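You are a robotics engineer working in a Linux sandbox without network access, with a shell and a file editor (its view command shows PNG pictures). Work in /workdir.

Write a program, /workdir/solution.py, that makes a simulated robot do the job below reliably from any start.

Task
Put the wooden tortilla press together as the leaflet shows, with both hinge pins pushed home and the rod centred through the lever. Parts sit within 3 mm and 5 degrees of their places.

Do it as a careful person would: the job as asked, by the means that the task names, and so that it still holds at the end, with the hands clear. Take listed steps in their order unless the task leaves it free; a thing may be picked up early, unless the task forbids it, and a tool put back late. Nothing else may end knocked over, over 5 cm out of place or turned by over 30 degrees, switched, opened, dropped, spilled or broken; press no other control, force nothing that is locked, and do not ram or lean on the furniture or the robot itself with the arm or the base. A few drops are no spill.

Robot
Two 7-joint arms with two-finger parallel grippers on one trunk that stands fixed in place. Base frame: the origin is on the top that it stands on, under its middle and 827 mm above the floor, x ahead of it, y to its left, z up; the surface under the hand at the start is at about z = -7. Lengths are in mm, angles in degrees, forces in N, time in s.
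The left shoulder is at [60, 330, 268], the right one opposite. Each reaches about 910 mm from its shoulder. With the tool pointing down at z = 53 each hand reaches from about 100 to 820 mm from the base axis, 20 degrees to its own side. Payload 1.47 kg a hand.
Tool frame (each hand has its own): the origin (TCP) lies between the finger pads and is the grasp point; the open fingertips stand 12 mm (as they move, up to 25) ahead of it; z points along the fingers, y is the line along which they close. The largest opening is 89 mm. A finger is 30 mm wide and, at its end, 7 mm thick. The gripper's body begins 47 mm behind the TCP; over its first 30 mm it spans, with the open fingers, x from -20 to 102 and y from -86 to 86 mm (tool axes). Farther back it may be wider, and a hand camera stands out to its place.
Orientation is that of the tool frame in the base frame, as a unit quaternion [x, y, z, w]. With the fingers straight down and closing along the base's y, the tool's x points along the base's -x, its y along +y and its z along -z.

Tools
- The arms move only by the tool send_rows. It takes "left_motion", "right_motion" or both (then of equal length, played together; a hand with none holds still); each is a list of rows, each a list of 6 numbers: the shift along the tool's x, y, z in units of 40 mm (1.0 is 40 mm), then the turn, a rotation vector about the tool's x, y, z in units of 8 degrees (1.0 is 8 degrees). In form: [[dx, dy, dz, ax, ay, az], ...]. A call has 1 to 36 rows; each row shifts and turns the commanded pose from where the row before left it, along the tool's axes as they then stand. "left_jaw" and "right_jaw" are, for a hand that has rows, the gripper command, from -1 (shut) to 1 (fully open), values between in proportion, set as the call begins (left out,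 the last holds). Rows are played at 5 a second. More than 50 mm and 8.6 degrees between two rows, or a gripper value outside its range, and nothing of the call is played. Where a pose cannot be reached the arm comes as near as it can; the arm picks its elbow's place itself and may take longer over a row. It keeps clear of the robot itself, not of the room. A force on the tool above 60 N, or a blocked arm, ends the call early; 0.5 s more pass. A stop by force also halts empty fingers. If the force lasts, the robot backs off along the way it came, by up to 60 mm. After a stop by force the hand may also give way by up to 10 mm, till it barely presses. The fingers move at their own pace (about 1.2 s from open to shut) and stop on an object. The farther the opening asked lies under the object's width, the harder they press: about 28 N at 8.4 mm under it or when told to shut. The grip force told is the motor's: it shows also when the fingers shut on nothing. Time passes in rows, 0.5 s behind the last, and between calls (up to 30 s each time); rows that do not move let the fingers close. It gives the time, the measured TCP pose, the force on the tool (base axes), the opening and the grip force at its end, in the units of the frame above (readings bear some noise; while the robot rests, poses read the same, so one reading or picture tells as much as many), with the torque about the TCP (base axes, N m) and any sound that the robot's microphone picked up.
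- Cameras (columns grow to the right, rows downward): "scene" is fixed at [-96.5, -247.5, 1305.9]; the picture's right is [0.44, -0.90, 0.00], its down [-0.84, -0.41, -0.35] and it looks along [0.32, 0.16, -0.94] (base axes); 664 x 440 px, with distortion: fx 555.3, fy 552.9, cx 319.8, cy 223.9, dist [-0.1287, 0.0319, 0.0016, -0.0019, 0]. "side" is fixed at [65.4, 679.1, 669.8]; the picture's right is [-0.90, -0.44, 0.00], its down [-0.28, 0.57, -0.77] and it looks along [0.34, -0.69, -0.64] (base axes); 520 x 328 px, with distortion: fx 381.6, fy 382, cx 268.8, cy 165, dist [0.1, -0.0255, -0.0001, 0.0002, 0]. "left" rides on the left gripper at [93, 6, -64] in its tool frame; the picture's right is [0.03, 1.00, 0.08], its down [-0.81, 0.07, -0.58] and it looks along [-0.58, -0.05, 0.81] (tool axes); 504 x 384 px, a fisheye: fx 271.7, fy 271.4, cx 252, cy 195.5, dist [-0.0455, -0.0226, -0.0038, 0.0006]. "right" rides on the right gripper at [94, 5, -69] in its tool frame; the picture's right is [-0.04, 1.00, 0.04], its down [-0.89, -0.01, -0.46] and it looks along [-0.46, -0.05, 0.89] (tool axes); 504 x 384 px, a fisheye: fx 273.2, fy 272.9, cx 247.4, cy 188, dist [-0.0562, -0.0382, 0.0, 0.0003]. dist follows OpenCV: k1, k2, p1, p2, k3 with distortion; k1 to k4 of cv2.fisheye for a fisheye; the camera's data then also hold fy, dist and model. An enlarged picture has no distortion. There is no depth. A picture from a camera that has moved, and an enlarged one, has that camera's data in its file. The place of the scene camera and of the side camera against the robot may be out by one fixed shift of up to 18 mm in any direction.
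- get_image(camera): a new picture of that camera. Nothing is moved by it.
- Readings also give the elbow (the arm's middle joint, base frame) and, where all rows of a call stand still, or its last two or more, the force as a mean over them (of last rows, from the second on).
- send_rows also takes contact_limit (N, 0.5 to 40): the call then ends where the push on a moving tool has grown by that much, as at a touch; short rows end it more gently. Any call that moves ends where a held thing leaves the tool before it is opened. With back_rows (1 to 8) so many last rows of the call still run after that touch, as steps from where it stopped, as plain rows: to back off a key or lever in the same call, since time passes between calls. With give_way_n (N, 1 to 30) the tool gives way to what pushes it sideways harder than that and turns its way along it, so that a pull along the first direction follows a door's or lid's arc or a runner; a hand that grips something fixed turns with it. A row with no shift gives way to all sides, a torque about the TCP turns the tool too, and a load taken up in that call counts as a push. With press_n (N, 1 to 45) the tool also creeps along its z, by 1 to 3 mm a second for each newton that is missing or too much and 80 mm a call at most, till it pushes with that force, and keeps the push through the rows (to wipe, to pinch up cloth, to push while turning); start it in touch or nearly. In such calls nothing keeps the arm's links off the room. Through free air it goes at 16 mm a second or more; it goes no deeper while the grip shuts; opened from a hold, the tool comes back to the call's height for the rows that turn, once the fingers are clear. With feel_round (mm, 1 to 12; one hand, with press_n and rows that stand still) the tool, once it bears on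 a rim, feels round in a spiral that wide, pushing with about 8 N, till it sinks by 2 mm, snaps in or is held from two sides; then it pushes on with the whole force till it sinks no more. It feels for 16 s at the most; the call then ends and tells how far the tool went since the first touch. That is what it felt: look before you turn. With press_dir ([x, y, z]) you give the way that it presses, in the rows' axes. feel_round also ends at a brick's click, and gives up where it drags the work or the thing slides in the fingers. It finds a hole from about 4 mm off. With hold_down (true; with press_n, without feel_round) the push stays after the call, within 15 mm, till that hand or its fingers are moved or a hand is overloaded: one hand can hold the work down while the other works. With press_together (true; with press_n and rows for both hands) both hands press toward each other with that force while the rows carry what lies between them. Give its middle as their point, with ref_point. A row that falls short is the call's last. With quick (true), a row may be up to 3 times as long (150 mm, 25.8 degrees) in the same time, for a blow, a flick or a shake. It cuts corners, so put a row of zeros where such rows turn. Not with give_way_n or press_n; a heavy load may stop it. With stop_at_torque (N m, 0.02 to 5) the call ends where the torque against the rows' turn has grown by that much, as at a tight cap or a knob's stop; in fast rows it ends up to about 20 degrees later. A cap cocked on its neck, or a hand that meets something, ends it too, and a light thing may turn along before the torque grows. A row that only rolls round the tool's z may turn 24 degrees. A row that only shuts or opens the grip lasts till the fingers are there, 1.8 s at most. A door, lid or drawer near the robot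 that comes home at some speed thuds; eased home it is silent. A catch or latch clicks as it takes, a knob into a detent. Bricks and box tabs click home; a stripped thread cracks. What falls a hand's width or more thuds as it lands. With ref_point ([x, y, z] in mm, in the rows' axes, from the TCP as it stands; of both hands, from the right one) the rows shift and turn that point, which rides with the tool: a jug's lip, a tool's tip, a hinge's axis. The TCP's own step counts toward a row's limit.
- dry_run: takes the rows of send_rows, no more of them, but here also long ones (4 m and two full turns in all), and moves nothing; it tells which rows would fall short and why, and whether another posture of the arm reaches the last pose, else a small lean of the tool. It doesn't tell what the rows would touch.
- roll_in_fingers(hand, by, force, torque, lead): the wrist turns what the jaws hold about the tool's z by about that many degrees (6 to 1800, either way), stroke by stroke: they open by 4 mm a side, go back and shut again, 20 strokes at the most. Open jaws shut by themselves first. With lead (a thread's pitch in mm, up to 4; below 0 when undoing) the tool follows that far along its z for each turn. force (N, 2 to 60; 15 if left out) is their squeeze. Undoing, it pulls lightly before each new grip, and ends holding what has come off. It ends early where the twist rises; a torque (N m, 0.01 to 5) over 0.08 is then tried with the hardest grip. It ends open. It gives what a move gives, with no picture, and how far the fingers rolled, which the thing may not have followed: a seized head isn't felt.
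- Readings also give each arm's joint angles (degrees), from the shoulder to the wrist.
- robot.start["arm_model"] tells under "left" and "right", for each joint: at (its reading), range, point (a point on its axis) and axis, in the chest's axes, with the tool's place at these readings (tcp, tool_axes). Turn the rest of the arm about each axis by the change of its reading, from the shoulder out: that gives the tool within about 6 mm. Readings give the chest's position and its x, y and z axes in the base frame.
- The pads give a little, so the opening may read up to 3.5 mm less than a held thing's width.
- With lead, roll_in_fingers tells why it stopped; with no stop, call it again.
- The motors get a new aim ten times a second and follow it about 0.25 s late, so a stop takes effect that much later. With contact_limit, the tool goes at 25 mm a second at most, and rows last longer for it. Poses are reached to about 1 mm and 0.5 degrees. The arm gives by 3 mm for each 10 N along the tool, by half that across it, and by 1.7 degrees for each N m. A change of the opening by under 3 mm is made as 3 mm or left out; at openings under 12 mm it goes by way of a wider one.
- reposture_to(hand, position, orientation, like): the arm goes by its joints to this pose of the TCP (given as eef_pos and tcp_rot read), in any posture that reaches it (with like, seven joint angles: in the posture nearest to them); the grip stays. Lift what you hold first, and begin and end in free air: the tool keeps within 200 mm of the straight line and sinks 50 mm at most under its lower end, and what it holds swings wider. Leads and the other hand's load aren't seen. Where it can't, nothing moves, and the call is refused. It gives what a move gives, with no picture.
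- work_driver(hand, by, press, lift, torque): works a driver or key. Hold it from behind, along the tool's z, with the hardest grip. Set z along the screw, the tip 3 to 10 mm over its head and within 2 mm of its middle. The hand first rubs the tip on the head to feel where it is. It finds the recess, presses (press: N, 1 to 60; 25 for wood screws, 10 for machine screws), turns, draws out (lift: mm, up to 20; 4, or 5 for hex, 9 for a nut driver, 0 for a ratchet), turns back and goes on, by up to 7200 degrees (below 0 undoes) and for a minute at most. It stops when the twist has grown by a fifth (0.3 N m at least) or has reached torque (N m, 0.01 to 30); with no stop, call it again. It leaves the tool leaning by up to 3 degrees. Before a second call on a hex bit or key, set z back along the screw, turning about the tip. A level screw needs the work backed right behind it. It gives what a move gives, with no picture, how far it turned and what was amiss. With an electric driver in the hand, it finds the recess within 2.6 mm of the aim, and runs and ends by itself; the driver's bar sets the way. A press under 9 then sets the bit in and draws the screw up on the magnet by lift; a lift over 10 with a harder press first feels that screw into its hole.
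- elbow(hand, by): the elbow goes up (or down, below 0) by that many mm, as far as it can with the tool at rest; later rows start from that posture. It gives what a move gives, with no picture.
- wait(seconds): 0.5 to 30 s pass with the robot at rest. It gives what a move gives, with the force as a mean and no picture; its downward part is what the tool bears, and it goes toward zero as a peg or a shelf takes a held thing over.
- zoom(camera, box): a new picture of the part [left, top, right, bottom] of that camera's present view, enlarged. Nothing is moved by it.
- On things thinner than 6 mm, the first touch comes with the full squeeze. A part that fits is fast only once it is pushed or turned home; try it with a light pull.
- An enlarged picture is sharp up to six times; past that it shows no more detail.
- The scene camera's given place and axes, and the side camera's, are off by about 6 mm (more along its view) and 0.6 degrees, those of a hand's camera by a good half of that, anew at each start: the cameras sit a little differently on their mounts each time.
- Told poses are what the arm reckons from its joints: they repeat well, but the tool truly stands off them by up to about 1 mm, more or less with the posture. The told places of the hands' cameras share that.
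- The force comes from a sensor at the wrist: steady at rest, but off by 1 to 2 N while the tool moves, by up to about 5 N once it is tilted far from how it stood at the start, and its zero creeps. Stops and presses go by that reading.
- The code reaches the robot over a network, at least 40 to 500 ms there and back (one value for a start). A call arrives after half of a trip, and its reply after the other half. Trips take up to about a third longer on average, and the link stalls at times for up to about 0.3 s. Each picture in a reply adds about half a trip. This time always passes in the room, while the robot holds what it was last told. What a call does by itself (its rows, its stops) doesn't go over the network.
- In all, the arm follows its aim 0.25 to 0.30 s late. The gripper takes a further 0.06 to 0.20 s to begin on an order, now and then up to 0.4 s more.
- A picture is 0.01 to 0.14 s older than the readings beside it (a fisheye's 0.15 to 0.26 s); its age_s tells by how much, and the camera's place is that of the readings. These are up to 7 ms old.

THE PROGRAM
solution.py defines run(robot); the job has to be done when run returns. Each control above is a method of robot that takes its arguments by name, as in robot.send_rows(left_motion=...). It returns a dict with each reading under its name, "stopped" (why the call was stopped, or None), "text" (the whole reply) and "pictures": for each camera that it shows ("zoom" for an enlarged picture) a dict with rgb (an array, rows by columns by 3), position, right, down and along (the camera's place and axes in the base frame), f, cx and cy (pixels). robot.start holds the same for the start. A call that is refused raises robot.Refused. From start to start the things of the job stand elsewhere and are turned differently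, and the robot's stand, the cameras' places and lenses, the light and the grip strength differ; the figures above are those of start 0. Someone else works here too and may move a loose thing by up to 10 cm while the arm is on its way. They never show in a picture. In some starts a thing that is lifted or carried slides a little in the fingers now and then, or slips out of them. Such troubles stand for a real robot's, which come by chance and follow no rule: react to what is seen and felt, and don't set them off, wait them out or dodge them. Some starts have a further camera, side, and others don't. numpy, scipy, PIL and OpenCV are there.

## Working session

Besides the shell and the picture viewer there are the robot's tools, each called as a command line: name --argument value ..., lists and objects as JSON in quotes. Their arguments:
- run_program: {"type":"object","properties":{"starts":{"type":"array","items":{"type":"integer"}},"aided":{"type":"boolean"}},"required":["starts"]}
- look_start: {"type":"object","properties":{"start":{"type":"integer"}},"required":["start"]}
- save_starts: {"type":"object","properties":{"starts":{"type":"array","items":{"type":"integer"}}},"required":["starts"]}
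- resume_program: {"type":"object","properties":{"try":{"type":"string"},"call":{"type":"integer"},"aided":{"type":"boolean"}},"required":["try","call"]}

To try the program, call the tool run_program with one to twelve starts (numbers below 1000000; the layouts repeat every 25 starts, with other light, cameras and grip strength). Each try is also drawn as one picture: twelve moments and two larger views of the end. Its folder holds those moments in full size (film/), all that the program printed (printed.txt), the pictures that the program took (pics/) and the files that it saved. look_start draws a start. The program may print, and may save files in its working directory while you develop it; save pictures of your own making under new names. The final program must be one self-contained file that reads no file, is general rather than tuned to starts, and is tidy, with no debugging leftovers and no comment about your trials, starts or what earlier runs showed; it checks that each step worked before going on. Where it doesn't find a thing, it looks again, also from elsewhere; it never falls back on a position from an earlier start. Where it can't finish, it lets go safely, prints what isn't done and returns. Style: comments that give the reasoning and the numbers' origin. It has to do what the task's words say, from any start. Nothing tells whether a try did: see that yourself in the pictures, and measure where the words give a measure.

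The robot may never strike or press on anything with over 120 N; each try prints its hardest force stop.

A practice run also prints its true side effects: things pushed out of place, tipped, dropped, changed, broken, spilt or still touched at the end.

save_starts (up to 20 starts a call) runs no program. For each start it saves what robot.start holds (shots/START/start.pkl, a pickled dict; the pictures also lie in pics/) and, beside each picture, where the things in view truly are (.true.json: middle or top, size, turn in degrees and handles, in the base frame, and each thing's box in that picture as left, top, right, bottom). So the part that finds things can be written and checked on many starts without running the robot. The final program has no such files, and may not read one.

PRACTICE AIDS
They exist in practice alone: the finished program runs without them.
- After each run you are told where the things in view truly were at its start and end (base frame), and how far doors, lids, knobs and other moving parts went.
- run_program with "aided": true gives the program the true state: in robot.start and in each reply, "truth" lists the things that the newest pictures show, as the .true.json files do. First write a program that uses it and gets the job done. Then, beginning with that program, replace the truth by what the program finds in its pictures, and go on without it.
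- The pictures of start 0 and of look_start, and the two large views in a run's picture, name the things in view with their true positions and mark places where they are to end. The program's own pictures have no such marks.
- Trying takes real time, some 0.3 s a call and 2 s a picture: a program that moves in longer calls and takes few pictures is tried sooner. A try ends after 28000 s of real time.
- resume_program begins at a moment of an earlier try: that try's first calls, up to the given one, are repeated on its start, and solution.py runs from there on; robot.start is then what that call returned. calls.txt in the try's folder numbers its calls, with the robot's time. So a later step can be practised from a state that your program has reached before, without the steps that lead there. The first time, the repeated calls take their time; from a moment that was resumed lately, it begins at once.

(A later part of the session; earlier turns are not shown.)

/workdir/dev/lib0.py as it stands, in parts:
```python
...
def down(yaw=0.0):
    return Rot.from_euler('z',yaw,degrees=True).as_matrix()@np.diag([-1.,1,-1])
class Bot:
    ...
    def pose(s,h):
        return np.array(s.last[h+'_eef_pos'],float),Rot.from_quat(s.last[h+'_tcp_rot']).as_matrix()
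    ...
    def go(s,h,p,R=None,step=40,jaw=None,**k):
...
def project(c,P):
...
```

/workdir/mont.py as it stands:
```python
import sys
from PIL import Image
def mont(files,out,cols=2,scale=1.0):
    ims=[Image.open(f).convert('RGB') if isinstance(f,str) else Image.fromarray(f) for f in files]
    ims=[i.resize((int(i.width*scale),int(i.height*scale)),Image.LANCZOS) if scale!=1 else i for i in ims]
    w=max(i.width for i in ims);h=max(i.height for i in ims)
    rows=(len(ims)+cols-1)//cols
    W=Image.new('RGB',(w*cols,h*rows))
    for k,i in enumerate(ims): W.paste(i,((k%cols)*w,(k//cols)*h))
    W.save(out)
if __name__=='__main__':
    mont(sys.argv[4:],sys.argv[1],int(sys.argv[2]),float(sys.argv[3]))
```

View /workdir/v/a.png

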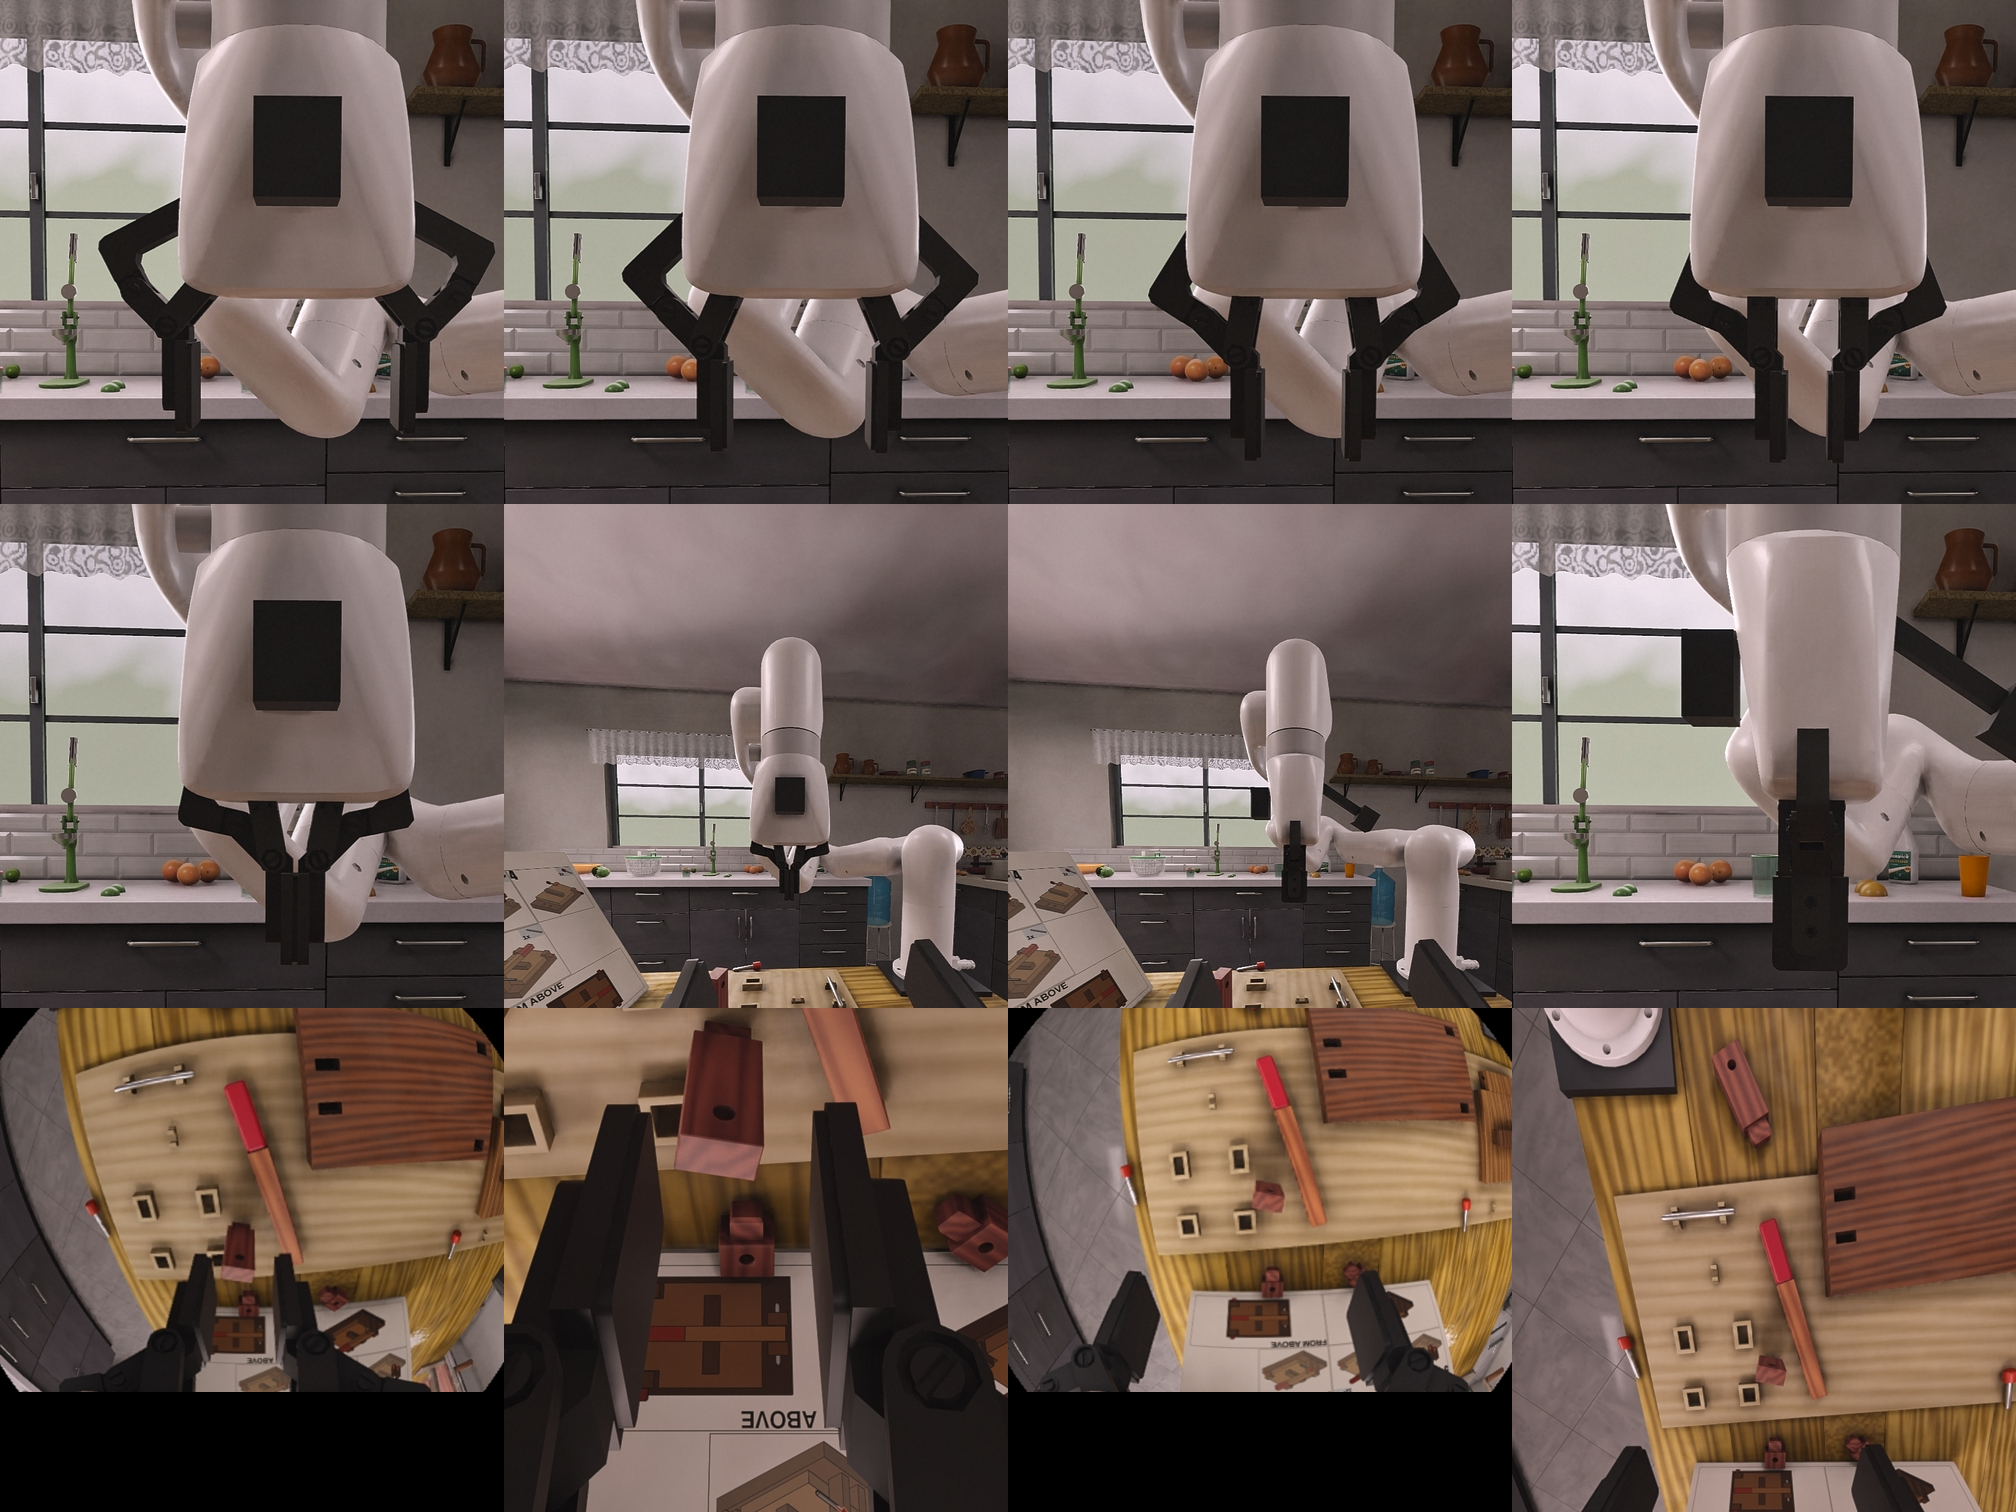

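```bash
cd /workdir; python3 - <<'E'
import pickle,sys
sys.path.insert(0,'dev')
from lib0 import *
from mont import mont
d=pickle.load(open('runs/005_start9/data.pkl','rb'))
g=[x for x in d if x['tag']=='grip']
def rect(x,ax,off,u0,u1,z0,z1,k,step=10):
    p=np.array(x['read']['right_eef_pos']);R=Rot.from_quat(x['read']['right_tcp_rot']).as_matrix()
    U,Z=np.meshgrid(np.arange(u0,u1,1/k),np.arange(z0,z1,1/k))
    P=np.stack([U*0+off,U,Z] if ax=='y' else [U,U*0+off,Z],-1).reshape(-1,3)@R.T+p
    uv=project(x['pic'],P).reshape(*U.shape,2).astype('f')
    im=cv2.remap(x['pic']['rgb'],uv,None,cv2.INTER_CUBIC)
    im=(255*(im/255.)**0.55).astype('u1')
    for u in range(u0,u1,step):
        for z in range(z0,z1,step):
            cv2.circle(im,(int((u-u0)*k),int((z-z0)*k)),1,(0,255,0) if u and z else (255,0,0),-1)
    for u in range(u0,u1,2*step): cv2.putText(im,str(u),(int((u-u0)*k)-8,12),0,.4,(255,255,0))
    for z in range(z0,z1,2*step): cv2.putText(im,str(z),(0,int((z-z0)*k)+4),0,.4,(0,0,255))
    return im
ims=[rect(g[i],'y',-8,-100,20,-100,40,4) for i in(0,1,2,4)]+[rect(g[7],'x',15,-60,60,-100,40,4),rect(g[6],'x',0,-120,160,-320,40,1.55,20),rect(g[5],'y',0,-140,140,-320,40,1.55,20),rect(g[3],'y',-8,-100,20,-100,40,4)]
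mont(ims,'v/a.png',4)
E
```

```text
(no output)
```

View /workdir/v/a.png

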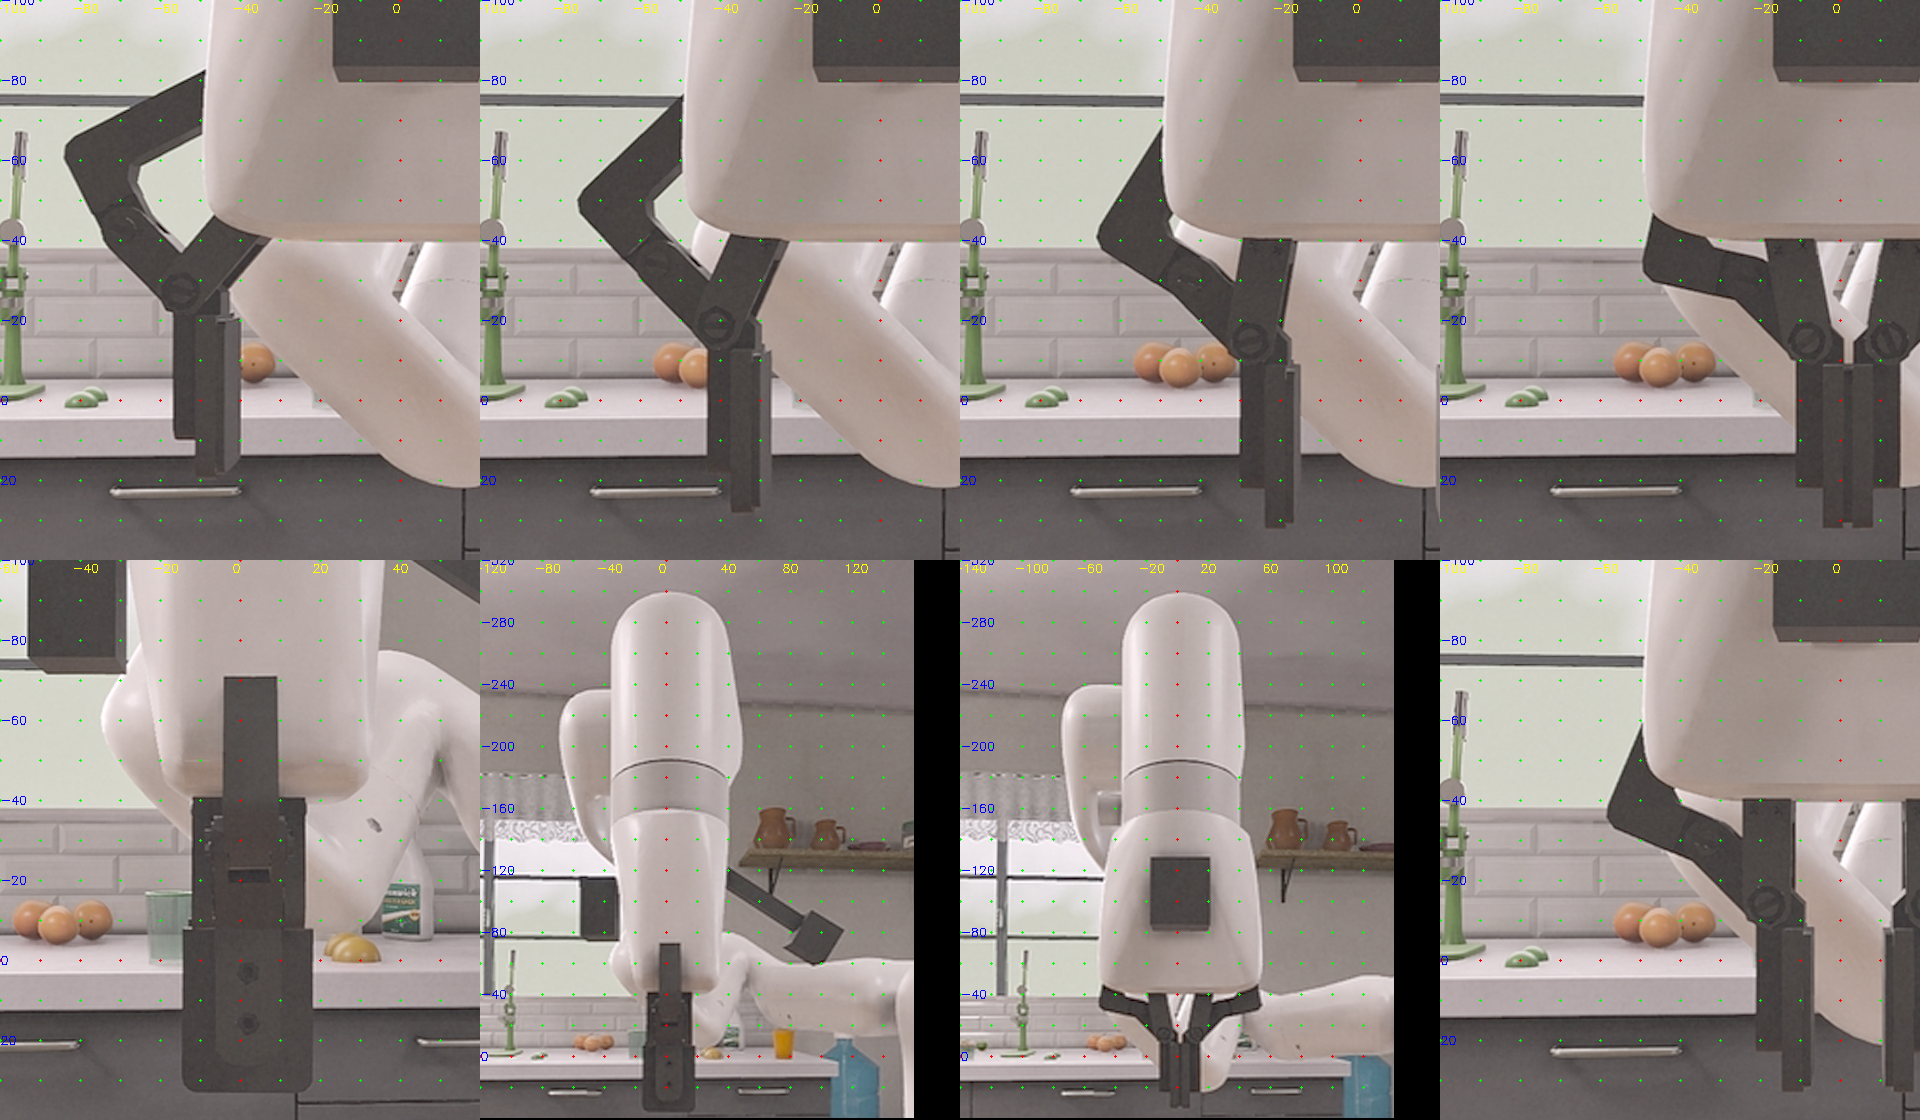

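```bash
cd /workdir
cat > dev/mvs0.py <<'E'
import sys,glob,json,time
sys.path.insert(0,'dev')
from lib0 import *
from scipy.optimize import least_squares
def load(run):
    V=[]
    for f in sorted(glob.glob(run+'/pics/*.json')):
        h=f.split('_')[-1][:-5]
        if h not in('left','right') or '000_' in f: continue
        c={k:(np.array(v) if isinstance(v,list) else v) for k,v in json.load(open(f)).items()}
        c['rgb']=cv2.imread(f[:-4]+'png')[...,::-1].copy();c['h']=h;V.append(c)
    return V[:30]
def rays(c,uv):
    x=(uv-[c['cx'],c['cy']])/[c['f'],c['fy']];r=np.linalg.norm(x,axis=1);t=r.copy();k=c['dist']
    for i in range(20): t=r/(1+k[0]*t**2+k[1]*t**4+k[2]*t**6+k[3]*t**8)
    return np.c_[x*(np.sin(t)/r)[:,None],np.cos(t)]
def axes(c): return np.stack([c['right'],c['down'],c['along']],1)
V=load(sys.argv[1])
mask=np.zeros((384,504),'u1');cv2.circle(mask,(252,192),235,1,-1);mask[255:,:165]=0;mask[255:,325:]=0;mask[340:]=0
sift=cv2.SIFT_create(600,contrastThreshold=0.02)
for h in('left','right'):
    W=[c for c in V if c['h']==h]
    F=[sift.detectAndCompute(cv2.cvtColor(c['rgb'],cv2.COLOR_RGB2GRAY),mask) for c in W]
    M=[]
    for i in range(len(W)):
        for j in range(i):
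            b=W[i]['position']-W[j]['position']
            if np.linalg.norm(b)>200: continue
            m=[a for a,b_ in cv2.BFMatcher().knnMatch(F[i][1],F[j][1],2) if a.distance<0.7*b_.distance]
            if len(m)<5: continue
            M.append((i,j,rays(W[i],np.array([F[i][0][a.queryIdx].pt for a in m])),rays(W[j],np.array([F[j][0][a.trainIdx].pt for a in m])),b/np.linalg.norm(b)))
    def res(x):
        D=Rot.from_rotvec(x).as_matrix()
        return np.concatenate([np.cross(a@(axes(W[i])@D).T,b@(axes(W[j])@D).T)@t for i,j,a,b,t in M])*272
    s=least_squares(res,np.zeros(3),loss='cauchy',f_scale=0.4)
    print(h,len(s.fun),np.median(abs(res(np.zeros(3)))),np.median(abs(s.fun)),np.degrees(s.x))
    for c in W:
        A=axes(c)@Rot.from_rotvec(s.x).as_matrix();c['right'],c['down'],c['along']=A.T
t0=time.time()
g=1.5
xs=np.arange(100,700,g);ys=np.arange(-470,470,g);zs=np.arange(-16,125,2.)
G=8
score=np.zeros((len(zs),len(xs),len(ys)),'f');var=score.copy();col=np.zeros((len(zs),len(xs),len(ys),3),'u1')
for c in V:
    L=np.log(cv2.GaussianBlur(c['rgb'].astype('f'),(0,0),0.6)+12)
    y=L.mean(2);hp=y-cv2.GaussianBlur(y,(0,0),2.0)
    n=hp/np.sqrt(cv2.GaussianBlur(hp*hp,(0,0),2.0)+0.008**2)
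    c['F']=np.dstack([L,n]).astype('f')
for k,z in enumerate(zs):
    S=np.zeros((len(xs),len(ys),4),'f');Q=S.copy();N=np.zeros(S.shape[:2],'f')
    nx,ny=-(-len(xs)//G)+2,-(-len(ys)//G)+2
    X,Y=np.meshgrid(xs[0]+g*((np.arange(nx)-1)*G+(G-1)/2),ys[0]+g*((np.arange(ny)-1)*G+(G-1)/2),indexing='ij')
    P=np.stack([X,Y,X*0+z],-1).reshape(-1,3)
    for c in V:
        uv=project(c,P).reshape(nx,ny,2).astype('f')
        uv=cv2.resize(uv,None,fx=G,fy=G)[G:G+len(xs),G:G+len(ys)]
        i0,i1=np.searchsorted(xs,c['position'][0]+np.array([-260,260]));j0,j1=np.searchsorted(ys,c['position'][1]+np.array([-260,260]))
        uv=np.ascontiguousarray(uv[i0:i1,j0:j1])
        m=cv2.remap(mask,uv,None,cv2.INTER_NEAREST)
        f=cv2.remap(c['F'],uv,None,cv2.INTER_LINEAR,borderMode=cv2.BORDER_REPLICATE)*m[...,None]
        S[i0:i1,j0:j1]+=f;Q[i0:i1,j0:j1]+=f*f;N[i0:i1,j0:j1]+=m
    N=np.maximum(N,2)
    a=(S[...,3]**2-Q[...,3])/(N*(N-1));b=Q[...,3]/N
    score[k]=cv2.GaussianBlur(a,(0,0),2)/(cv2.GaussianBlur(b,(0,0),2)+0.02)
    col[k]=np.clip(np.exp(S[...,:3]/N[...,None])-12,0,255)
print(time.time()-t0)
K=score.argmax(0);H=zs[K]
C=np.take_along_axis(col,K[None,...,None],0)[0]
im=cv2.applyColorMap(np.clip((H+16)*2.2,0,255).astype('u1'),cv2.COLORMAP_TURBO)
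cv2.imwrite(sys.argv[2],np.hstack([im[::-1,::-1],C[::-1,::-1,::-1],np.dstack([np.clip(score.max(0)[::-1,::-1]*255,0,255).astype('u1')]*3)]))
E
for s in 3 4 9; do python3 dev/mvs0.py runs/005_start$s v/h$s.png; done; python3 mont.py v/a.png 1 1 v/h3.png v/h4.png v/h9.png
```

```text
left 2086 0.9360850165335711 0.9040982741476937 [0.42196419 0.29332919 0.04884442]
right 2281 0.9724064433905926 0.7905776367163243 [-0.11302886  0.11117056 -0.3231236 ]
5.496335983276367
left 1826 0.7307970247620654 0.5395643287888909 [ 0.52691764 -0.67656151  0.30912703]
right 2440 0.7324375988558623 0.5794318730795047 [-0.32278048 -0.06814779 -0.34021534]
5.25215482711792
left 2051 0.8389448835745337 0.7027317735380803 [ 0.08515434  0.0344304  -0.39425995]
right 2404 0.9131705543236538 0.8408576579558265 [ 0.34961604  0.2902017  -0.16719341]
4.717338800430298
```

View /workdir/v/a.png

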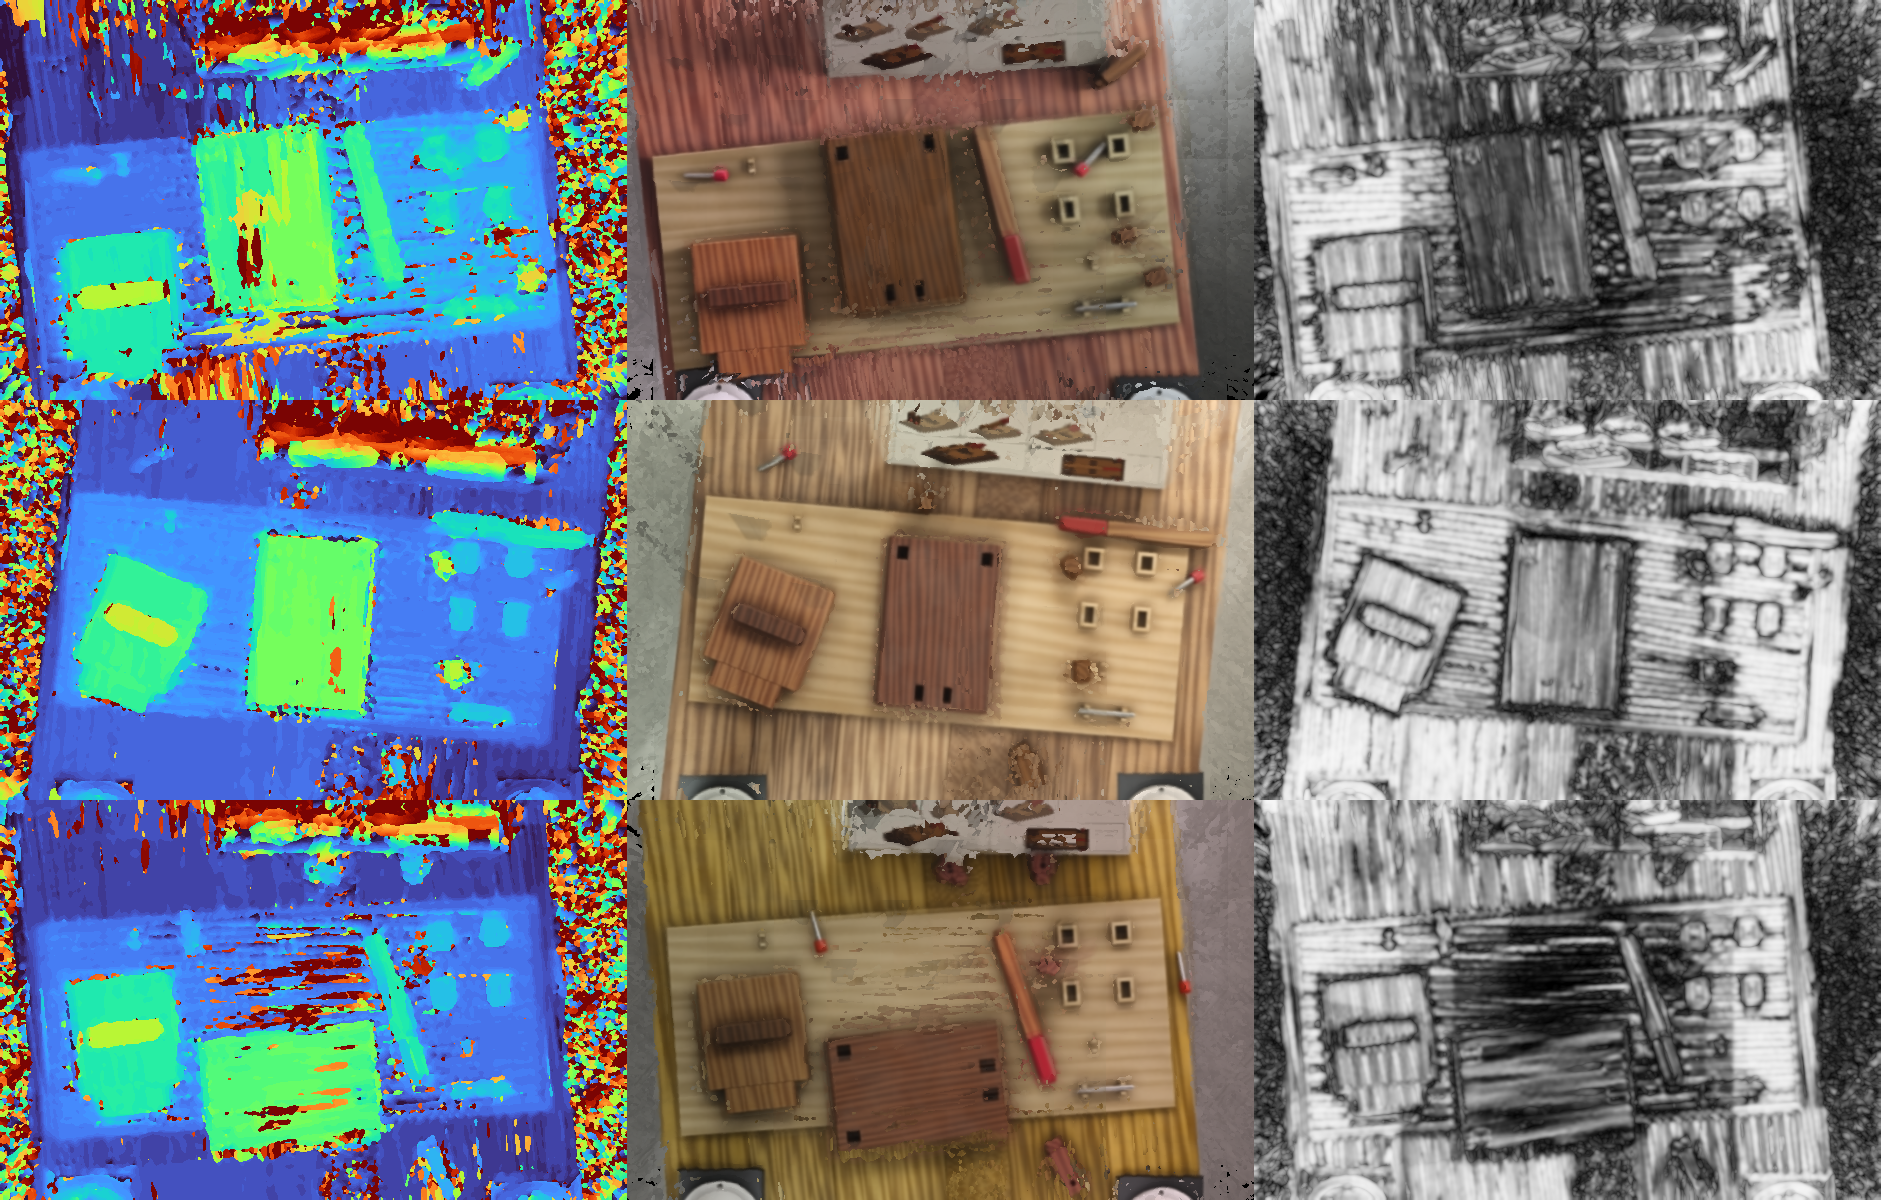

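```bash
cd /workdir; cat >> dev/lib0.py <<'E'
LOG=None
def print(*a):
    import builtins
    with open('log.txt','a') as f: builtins.print(*a,file=f)
def axes(c): return np.stack([c['right'],c['down'],c['along']],1)
class Rec(Bot):
    def __init__(s,robot):
        Bot.__init__(s,robot); s.data=[]; s.X={}
        for h in('left','right'):
            p,R=s.pose(h);c=robot.start['pictures'][h]
            s.X[h]=(R.T@(c['position']-p),R.T@axes(c))
    def settle(s,t=0.5):
        s.last=s.r.wait(seconds=t)
    def snap(s,h,tag,box=None):
        r=s.r.get_image(camera=h) if box is None else s.r.zoom(camera=h,box=[float(x) for x in box])
        c=r['pictures'][h if box is None else 'zoom']
        s.data.append(dict(tag=tag,h=h,pic=c,box=box,read={k:v for k,v in s.last.items() if k not in('pictures','truth')}))
        print(tag,box,r['text'],c['position'],c['f'],c['cx'],c['cy'])
    def cam(s,h):
        p,R=s.pose(h);c=dict(s.r.start['pictures'][h]);c['position']=p+R@s.X[h][0];c['right'],c['down'],c['along']=(R@s.X[h][1]).T
        return c
    def aim(s,h,tag,P,half):
        c=s.cam(h);u=project(c,np.array(P,float))[0];r=half/np.linalg.norm(P-c['position'])*c['f']
        s.snap(h,tag,[u[0]-r,u[1]-r,u[0]+r,u[1]+r])
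    def save(s):
        pickle.dump(s.data,open('data.pkl','wb'))
E
cat dev/lib0.py > solution.py; cat >> solution.py <<'E'
def run(robot):
    b=Rec(robot)
    try:
      for h,o,sg in(('right','left',-1),('left','right',1)):
        b.go(o,[330,-sg*480,330],down(0))
        tgt=np.array([360,sg*100,20.])
        for yaw,ly,lx,dist in[(0,0,0,300),(0,30,0,330),(0,50,0,330),(0,30,25,330),(0,30,-25,330),(-50,0,0,300),(-90,0,0,280),(-30,20,0,240),(35,0,0,300),(0,10,0,400)]:
            R=Rot.from_euler('z',yaw*sg,degrees=True).as_matrix()@Rot.from_euler('yx',[ly,lx],degrees=True).as_matrix()@down(0)
            a=R@b.X[h][1]@Rot.from_euler('x',10,degrees=True).apply([0,0,1])
            b.go(h,tgt-a*dist-R@b.X[h][0],R)
            for i in range(2):
                b.settle();print(b.last[h+'_eef_pos'],b.last[h+'_tcp_rot'],b.last[h+'_joint angles'])
            b.aim(h,'ba',tgt,dist*0.4)
        for j in(1,-0.3):
            b.last=robot.send_rows(**{h+'_motion':[[0]*6],h+'_jaw':j});b.settle()
            p,R=b.pose(h);w=b.last[h+'_width']
            if j==1:
                for s in(-1,1): b.aim(h,'finger',p+R@[0,s*(w/2+2),0],22)
                b.aim(h,'finger',p+R@[0,0,5],55)
            else: b.aim(h,'finger',p+R@[0,0,12],28)
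        b.last=robot.send_rows(**{h+'_motion':[[0]*6],h+'_jaw':1})
    finally: b.save()
E
```

```text
(no output)
```

run_program --starts '[0,3,4,9]' --aided true

```text
start 0: the program crashed; ended at 50 s after 46 calls; force stops 0; side effects: none; picture: runs/006_start0/film.png
truly, at the start (base frame, mm): press base middle [342.0, 4.0, 18.0], turned -93.0 degrees; short hinge post middle [293.0, -333.0, 27.0], turned -133.0 degrees; tall lever post middle [190.0, -150.0, 49.0], turned -149.0 degrees; hinge pin middle [373.0, 351.0, 10.0], turned -23.0 degrees; short hinge post middle [511.0, -56.0, 27.0], turned 40.0 degrees; tall lever post middle [433.0, -362.0, 49.0], turned 95.0 degrees; hinge pin middle [425.0, -227.0, 10.0], turned -131.0 degrees; pressing plate middle [290.0, 215.0, 26.0], turned 83.0 degrees; press lever middle [340.0, -137.0, 14.0], turned 88.0 degrees; lever rod middle [211.0, -267.0, 17.0], turned 87.0 degrees; tortilla press board middle [352.0, 3.0, 6.0], turned -93.0 degrees; tortilla press leaflet middle [689.0, -62.0, 126.0], turned -98.0 degrees
truly, at the end (base frame, mm): press base middle [342.0, 4.0, 18.0], turned -93.0 degrees; short hinge post middle [293.0, -333.0, 27.0], turned -133.0 degrees; tall lever post middle [190.0, -150.0, 49.0], turned -149.0 degrees; hinge pin middle [373.0, 351.0, 10.0], turned -23.0 degrees; short hinge post middle [511.0, -56.0, 27.0], turned 40.0 degrees; tall lever post middle [433.0, -362.0, 49.0], turned 95.0 degrees; hinge pin middle [425.0, -227.0, 10.0], turned -131.0 degrees; pressing plate middle [290.0, 215.0, 26.0], turned 83.0 degrees; press lever middle [340.0, -137.0, 14.0], turned 88.0 degrees; lever rod middle [211.0, -267.0, 17.0], turned 87.0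 degrees; tortilla press board middle [352.0, 3.0, 6.0], turned -93.0 degrees; tortilla press leaflet middle [689.0, -62.0, 126.0], turned -98.0 degrees
Traceback (most recent call last):
  File "solution.py", line 87, in run
    b.aim(h,'finger',p+R@[0,0,5],55)
    ~~~~~^^^^^^^^^^^^^^^^^^^^^^^^^^^
  File "solution.py", line 66, in aim
    s.snap(h,tag,[u[0]-r,u[1]-r,u[0]+r,u[1]+r])
    ~~~~~~^^^^^^^^^^^^^^^^^^^^^^^^^^^^^^^^^^^^^
  File "solution.py", line 57, in snap
    r=s.r.get_image(camera=h) if box is None else s.r.zoom(camera=h,box=[float(x) for x in box])
                                                  ~~~~~~~~^^^^^^^^^^^^^^^^^^^^^^^^^^^^^^^^^^^^^^
Refused: 427.7130562288719 is not a number from 0 to 384

start 3: the program crashed; ended at 55 s after 46 calls; force stops 0; side effects: none; picture: runs/006_start3/film.png
truly, at the start (base frame, mm): press base middle [369.0, 65.0, 20.0], turned -82.0 degrees; short hinge post middle [289.0, -325.0, 28.0], turned -163.0 degrees; tall lever post middle [350.0, -277.0, 50.0], turned -170.0 degrees; hinge pin middle [434.0, 351.0, 12.0], turned -90.0 degrees; short hinge post middle [522.0, -304.0, 28.0], turned 20.0 degrees; tall lever post middle [602.0, -270.0, 12.0], turned -140.0 degrees; hinge pin middle [466.0, -229.0, 12.0], turned 138.0 degrees; pressing plate middle [235.0, 284.0, 27.0], turned 95.0 degrees; press lever middle [395.0, -95.0, 16.0], turned 105.0 degrees; lever rod middle [244.0, -250.0, 18.0], turned -84.0 degrees; tortilla press leaflet middle [691.0, -37.0, 128.0], turned -86.0 degrees; tortilla press board middle [341.0, 35.0, 7.0], turned -84.0 degrees
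truly, at the end (base frame, mm): press base middle [369.0, 65.0, 20.0], turned -82.0 degrees; short hinge post middle [289.0, -325.0, 28.0], turned -163.0 degrees; tall lever post middle [350.0, -277.0, 50.0], turned -170.0 degrees; hinge pin middle [434.0, 351.0, 12.0], turned -90.0 degrees; short hinge post middle [522.0, -304.0, 28.0], turned 20.0 degrees; tall lever post middle [602.0, -270.0, 12.0], turned -140.0 degrees; hinge pin middle [466.0, -229.0, 12.0], turned 138.0 degrees; pressing plate middle [235.0, 284.0, 27.0], turned 95.0 degrees; press lever middle [395.0, -95.0, 16.0], turned 105.0 degrees; lever rod middle [244.0, -250.0, 18.0], turned -84.0 degrees; tortilla press board middle [341.0, 35.0, 7.0], turned -84.0 degrees; tortilla press leaflet middle [691.0, -37.0, 128.0], turned -86.0 degrees
Traceback (most recent call last):
  File "solution.py", line 87, in run
    b.aim(h,'finger',p+R@[0,0,5],55)
    ~~~~~^^^^^^^^^^^^^^^^^^^^^^^^^^^
  File "solution.py", line 66, in aim
    s.snap(h,tag,[u[0]-r,u[1]-r,u[0]+r,u[1]+r])
    ~~~~~~^^^^^^^^^^^^^^^^^^^^^^^^^^^^^^^^^^^^^
  File "solution.py", line 57, in snap
    r=s.r.get_image(camera=h) if box is None else s.r.zoom(camera=h,box=[float(x) for x in box])
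                                                  ~~~~~~~~^^^^^^^^^^^^^^^^^^^^^^^^^^^^^^^^^^^^^^
Refused: 437.5454647262848 is not a number from 0 to 384

start 4: the program crashed; ended at 53 s after 46 calls; force stops 0; side effects: none; picture: runs/006_start4/film.png
truly, at the start (base frame, mm): press base middle [364.0, 5.0, 22.0], turned -95.0 degrees; short hinge post middle [449.0, -196.0, 30.0], turned -54.0 degrees; tall lever post middle [545.0, 23.0, 42.0], turned -114.0 degrees; hinge pin middle [611.0, 249.0, 5.0], turned -63.0 degrees; short hinge post middle [293.0, -211.0, 30.0], turned -88.0 degrees; tall lever post middle [141.0, -131.0, 8.0], turned 148.0 degrees; hinge pin middle [423.0, -366.0, 12.0], turned -56.0 degrees; pressing plate middle [349.0, 267.0, 29.0], turned 68.0 degrees; press lever middle [502.0, -293.0, 18.0], turned -7.0 degrees; lever rod middle [230.0, -247.0, 21.0], turned 85.0 degrees; tortilla press board middle [374.0, 4.0, 10.0], turned -95.0 degrees; tortilla press leaflet middle [682.0, -135.0, 131.0], turned -96.0 degrees
truly, at the end (base frame, mm): press base middle [364.0, 5.0, 22.0], turned -95.0 degrees; short hinge post middle [449.0, -196.0, 30.0], turned -54.0 degrees; tall lever post middle [545.0, 23.0, 42.0], turned -114.0 degrees; hinge pin middle [611.0, 249.0, 5.0], turned -63.0 degrees; short hinge post middle [293.0, -211.0, 30.0], turned -88.0 degrees; tall lever post middle [141.0, -131.0, 8.0], turned 148.0 degrees; hinge pin middle [423.0, -366.0, 12.0], turned -56.0 degrees; pressing plate middle [349.0, 267.0, 29.0], turned 68.0 degrees; press lever middle [502.0, -293.0, 18.0], turned -7.0 degrees; lever rod middle [230.0, -247.0, 21.0], turned 85.0 degrees; tortilla press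 board middle [374.0, 4.0, 10.0], turned -95.0 degrees; tortilla press leaflet middle [682.0, -135.0, 131.0], turned -96.0 degrees
Traceback (most recent call last):
  File "solution.py", line 87, in run
    b.aim(h,'finger',p+R@[0,0,5],55)
    ~~~~~^^^^^^^^^^^^^^^^^^^^^^^^^^^
  File "solution.py", line 66, in aim
    s.snap(h,tag,[u[0]-r,u[1]-r,u[0]+r,u[1]+r])
    ~~~~~~^^^^^^^^^^^^^^^^^^^^^^^^^^^^^^^^^^^^^
  File "solution.py", line 57, in snap
    r=s.r.get_image(camera=h) if box is None else s.r.zoom(camera=h,box=[float(x) for x in box])
                                                  ~~~~~~~~^^^^^^^^^^^^^^^^^^^^^^^^^^^^^^^^^^^^^^
Refused: 434.8325686194773 is not a number from 0 to 384

start 9: the program crashed; ended at 48 s after 46 calls; force stops 0; side effects: none; picture: runs/006_start9/film.png
truly, at the start (base frame, mm): press base middle [267.0, 33.0, 14.0], turned 7.0 degrees; short hinge post middle [598.0, -153.0, 2.0], turned -179.0 degrees; tall lever post middle [154.0, -186.0, 0.0], turned 127.0 degrees; hinge pin middle [498.0, 185.0, 6.0], turned -165.0 degrees; short hinge post middle [592.0, -20.0, 2.0], turned -79.0 degrees; tall lever post middle [453.0, -161.0, 43.0], turned 168.0 degrees; hinge pin middle [445.0, -362.0, -3.0], turned -171.0 degrees; pressing plate middle [329.0, 278.0, 22.0], turned 97.0 degrees; press lever middle [390.0, -127.0, 10.0], turned 108.0 degrees; lever rod middle [270.0, -245.0, 13.0], turned 94.0 degrees; tortilla press board middle [373.0, 29.0, 2.0], turned -86.0 degrees; tortilla press leaflet middle [718.0, -74.0, 123.0], turned -90.0 degrees
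truly, at the end (base frame, mm): press base middle [267.0, 33.0, 14.0], turned 7.0 degrees; short hinge post middle [598.0, -153.0, 2.0], turned -179.0 degrees; tall lever post middle [154.0, -186.0, 0.0], turned 127.0 degrees; hinge pin middle [498.0, 185.0, 6.0], turned -165.0 degrees; short hinge post middle [592.0, -20.0, 2.0], turned -79.0 degrees; tall lever post middle [453.0, -161.0, 43.0], turned 168.0 degrees; hinge pin middle [445.0, -362.0, -3.0], turned -171.0 degrees; pressing plate middle [329.0, 278.0, 22.0], turned 97.0 degrees; press lever middle [390.0, -127.0, 10.0], turned 108.0 degrees; lever rod middle [270.0, -245.0, 13.0], turned 94.0 degrees; tortilla press board middle [373.0, 29.0, 2.0], turned -86.0 degrees; tortilla press leaflet middle [718.0, -74.0, 123.0], turned -90.0 degrees
Traceback (most recent call last):
  File "solution.py", line 87, in run
    b.aim(h,'finger',p+R@[0,0,5],55)
    ~~~~~^^^^^^^^^^^^^^^^^^^^^^^^^^^
  File "solution.py", line 66, in aim
    s.snap(h,tag,[u[0]-r,u[1]-r,u[0]+r,u[1]+r])
    ~~~~~~^^^^^^^^^^^^^^^^^^^^^^^^^^^^^^^^^^^^^
  File "solution.py", line 57, in snap
    r=s.r.get_image(camera=h) if box is None else s.r.zoom(camera=h,box=[float(x) for x in box])
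                                                  ~~~~~~~~^^^^^^^^^^^^^^^^^^^^^^^^^^^^^^^^^^^^^^
Refused: 431.8963913283842 is not a number from 0 to 384
```

```bash
cd /workdir; python3 - <<'E'
for f in('dev/lib0.py','solution.py'):
    s=open(f).read()
    s=s.replace("s.snap(h,tag,[u[0]-r,u[1]-r,u[0]+r,u[1]+r])","a=min(r,u[0],504-u[0]);b=min(r,u[1],384-u[1]);s.snap(h,tag,[u[0]-a,u[1]-b,u[0]+a,u[1]+b])")
    open(f,'w').write(s)
E
head -30 runs/006_start0/log.txt | cut -c1-220
```

```text
go left [330 480 330] err [-0.6  1.1 -0.4] [-0.11  0.    0.  ] None 3.2 []
go right [363.9 -90.6 236.8] err [-0.83  0.21  0.22] [-0.34  0.    0.  ] None 5.1 []
[363.4, -90.9, 236.9] [0.0, 1.0, -0.001, 0.0] [100.1, -29.4, -53.6, 131.0, -25.1, 69.4, -120.4]
[363.4, -90.9, 236.9] [0.0, 1.0, -0.001, 0.0] [100.1, -29.4, -53.6, 131.0, -25.1, 69.4, -120.4]
ba [np.float64(138.89299432898048), np.float64(31.696167628504597), np.float64(357.2690777939926), np.float64(250.07225109351674)] 1.81 times; it has an f, cx and cy of its own [269.3 -85.5 305.9] 494.3 249.8 371.0
go right [478.3 -89.2 235. ] err [-0.38  1.16  0.57] [0.39 0.02 0.13] None 9.0 []
[479.2, -88.7, 234.6] [-0.002, 0.966, 0.002, -0.258] [160.9, -41.3, -116.5, 80.7, -15.8, 101.5, -135.3]
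[479.2, -88.7, 234.6] [-0.002, 0.966, 0.002, -0.258] [160.9, -41.3, -116.5, 80.7, -15.8, 101.5, -135.3]
ba [np.float64(136.99014510658895), np.float64(29.9545956853823), np.float64(355.7631413090884), np.float64(248.72759188788177)] 1.80 times; it has an f, cx and cy of its own [432.  -84.1 341.6] 490.6 254.7 374.5
go right [544.7 -89.2 181.6] err [-22.29  -2.34  17.5 ] [ 0.17 -6.67 -0.46] None 13.2 []
[522.3, -91.2, 199.5] [0.003, 0.929, 0.003, -0.369] [175.2, -72.8, -98.7, 43.0, -39.0, 128.2, -128.3]
[522.3, -91.2, 199.5] [0.003, 0.929, 0.003, -0.369] [175.2, -72.8, -98.7, 43.0, -39.0, 128.2, -128.3]
ba [np.float64(137.03466030678996), np.float64(31.003174718367035), np.float64(357.8179452857577), np.float64(251.78645969733478)] 1.78 times; it has an f, cx and cy of its own [501.4 -85.9 314.6] 486.6 251.8 368.6
go right [ 478.3 -181.1  219.5] err [-0.38  0.15 -0.16] [-0.07  0.08 -0.21] None 17.4 []
[478.1, -180.9, 219.3] [-0.054, 0.943, 0.209, -0.253] [127.1, -78.0, -78.7, 97.4, -37.5, 101.6, -132.4]
[478.1, -180.9, 219.2] [-0.054, 0.943, 0.209, -0.253] [127.1, -78.0, -78.7, 97.4, -37.5, 101.6, -132.4]
ba [np.float64(137.79432950486947), np.float64(31.180719958627463), np.float64(356.57741582502547), np.float64(249.9638062787835)] 1.80 times; it has an f, cx and cy of its own [ 431.1 -221.   318.7] 492.4 252.3 371.3
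go right [478.3   0.7 210.3] err [  0.92 -42.1    2.3 ] [11.43 -0.25  0.  ] None 21.9 []
[479.1, -41.5, 212.6] [0.03, 0.96, -0.115, -0.255] [175.4, -69.9, -90.0, 60.6, -49.9, 125.1, -110.0]
[479.1, -41.4, 212.6] [0.03, 0.96, -0.115, -0.255] [175.4, -69.9, -90.0, 60.6, -49.9, 125.1, -110.0]
ba [np.float64(132.2049666836765), np.float64(22.313914336300286), np.float64(360.2851740206489), np.float64(250.3941216732727)] 1.67 times; it has an f, cx and cy of its own [431.9 -11.3 315.5] 455.6 254.9 378.0
go right [355.3 -91.  236.8] err [-0.53  0.15  0.32] [ 0.2  -0.16 -0.31] None 26.7 []
[355.1, -90.5, 237.0] [-0.419, 0.908, 0.001, 0.0] [138.9, -80.8, -58.7, 126.6, -62.7, 108.3, -136.9]
[355.1, -90.5, 236.9] [-0.419, 0.908, 0.001, 0.0] [138.9, -80.8, -58.7, 126.6, -62.7, 108.3, -136.9]
ba [np.float64(137.3094303338396), np.float64(30.950290214379933), np.float64(355.8374538433462), np.float64(249.47831372388657)] 1.80 times; it has an f, cx and cy of its own [ 289.5 -158.9  306.2] 493.1 254.2 372.6
go right [351.6 -90.1 217.7] err [-0.37  0.37 -0.13] [0.08 0.24 0.49] None 31.0 []
[351.4, -89.7, 217.8] [0.709, -0.705, -0.002, 0.001] [141.4, -87.7, -58.8, 128.6, -67.1, 112.2, -174.9]
[351.4, -89.7, 217.8] [0.709, -0.705, -0.002, 0.001] [141.4, -87.7, -58.8, 128.6, -67.1, 112.2, -174.9]
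ba [np.float64(137.10398010115742), np.float64(30.517099386500888), np.float64(355.7776811828145), np.float64(249.190800468158)] 1.80 times; it has an f, cx and cy of its own [ 346.5 -184.2  286.8] 491.6 254.4 373.4
go right [421.9 -56.8 162.5] err [-0.19 -0.54  0.01] [-0.36 -0.2  -0.27] None 36.0 []
```

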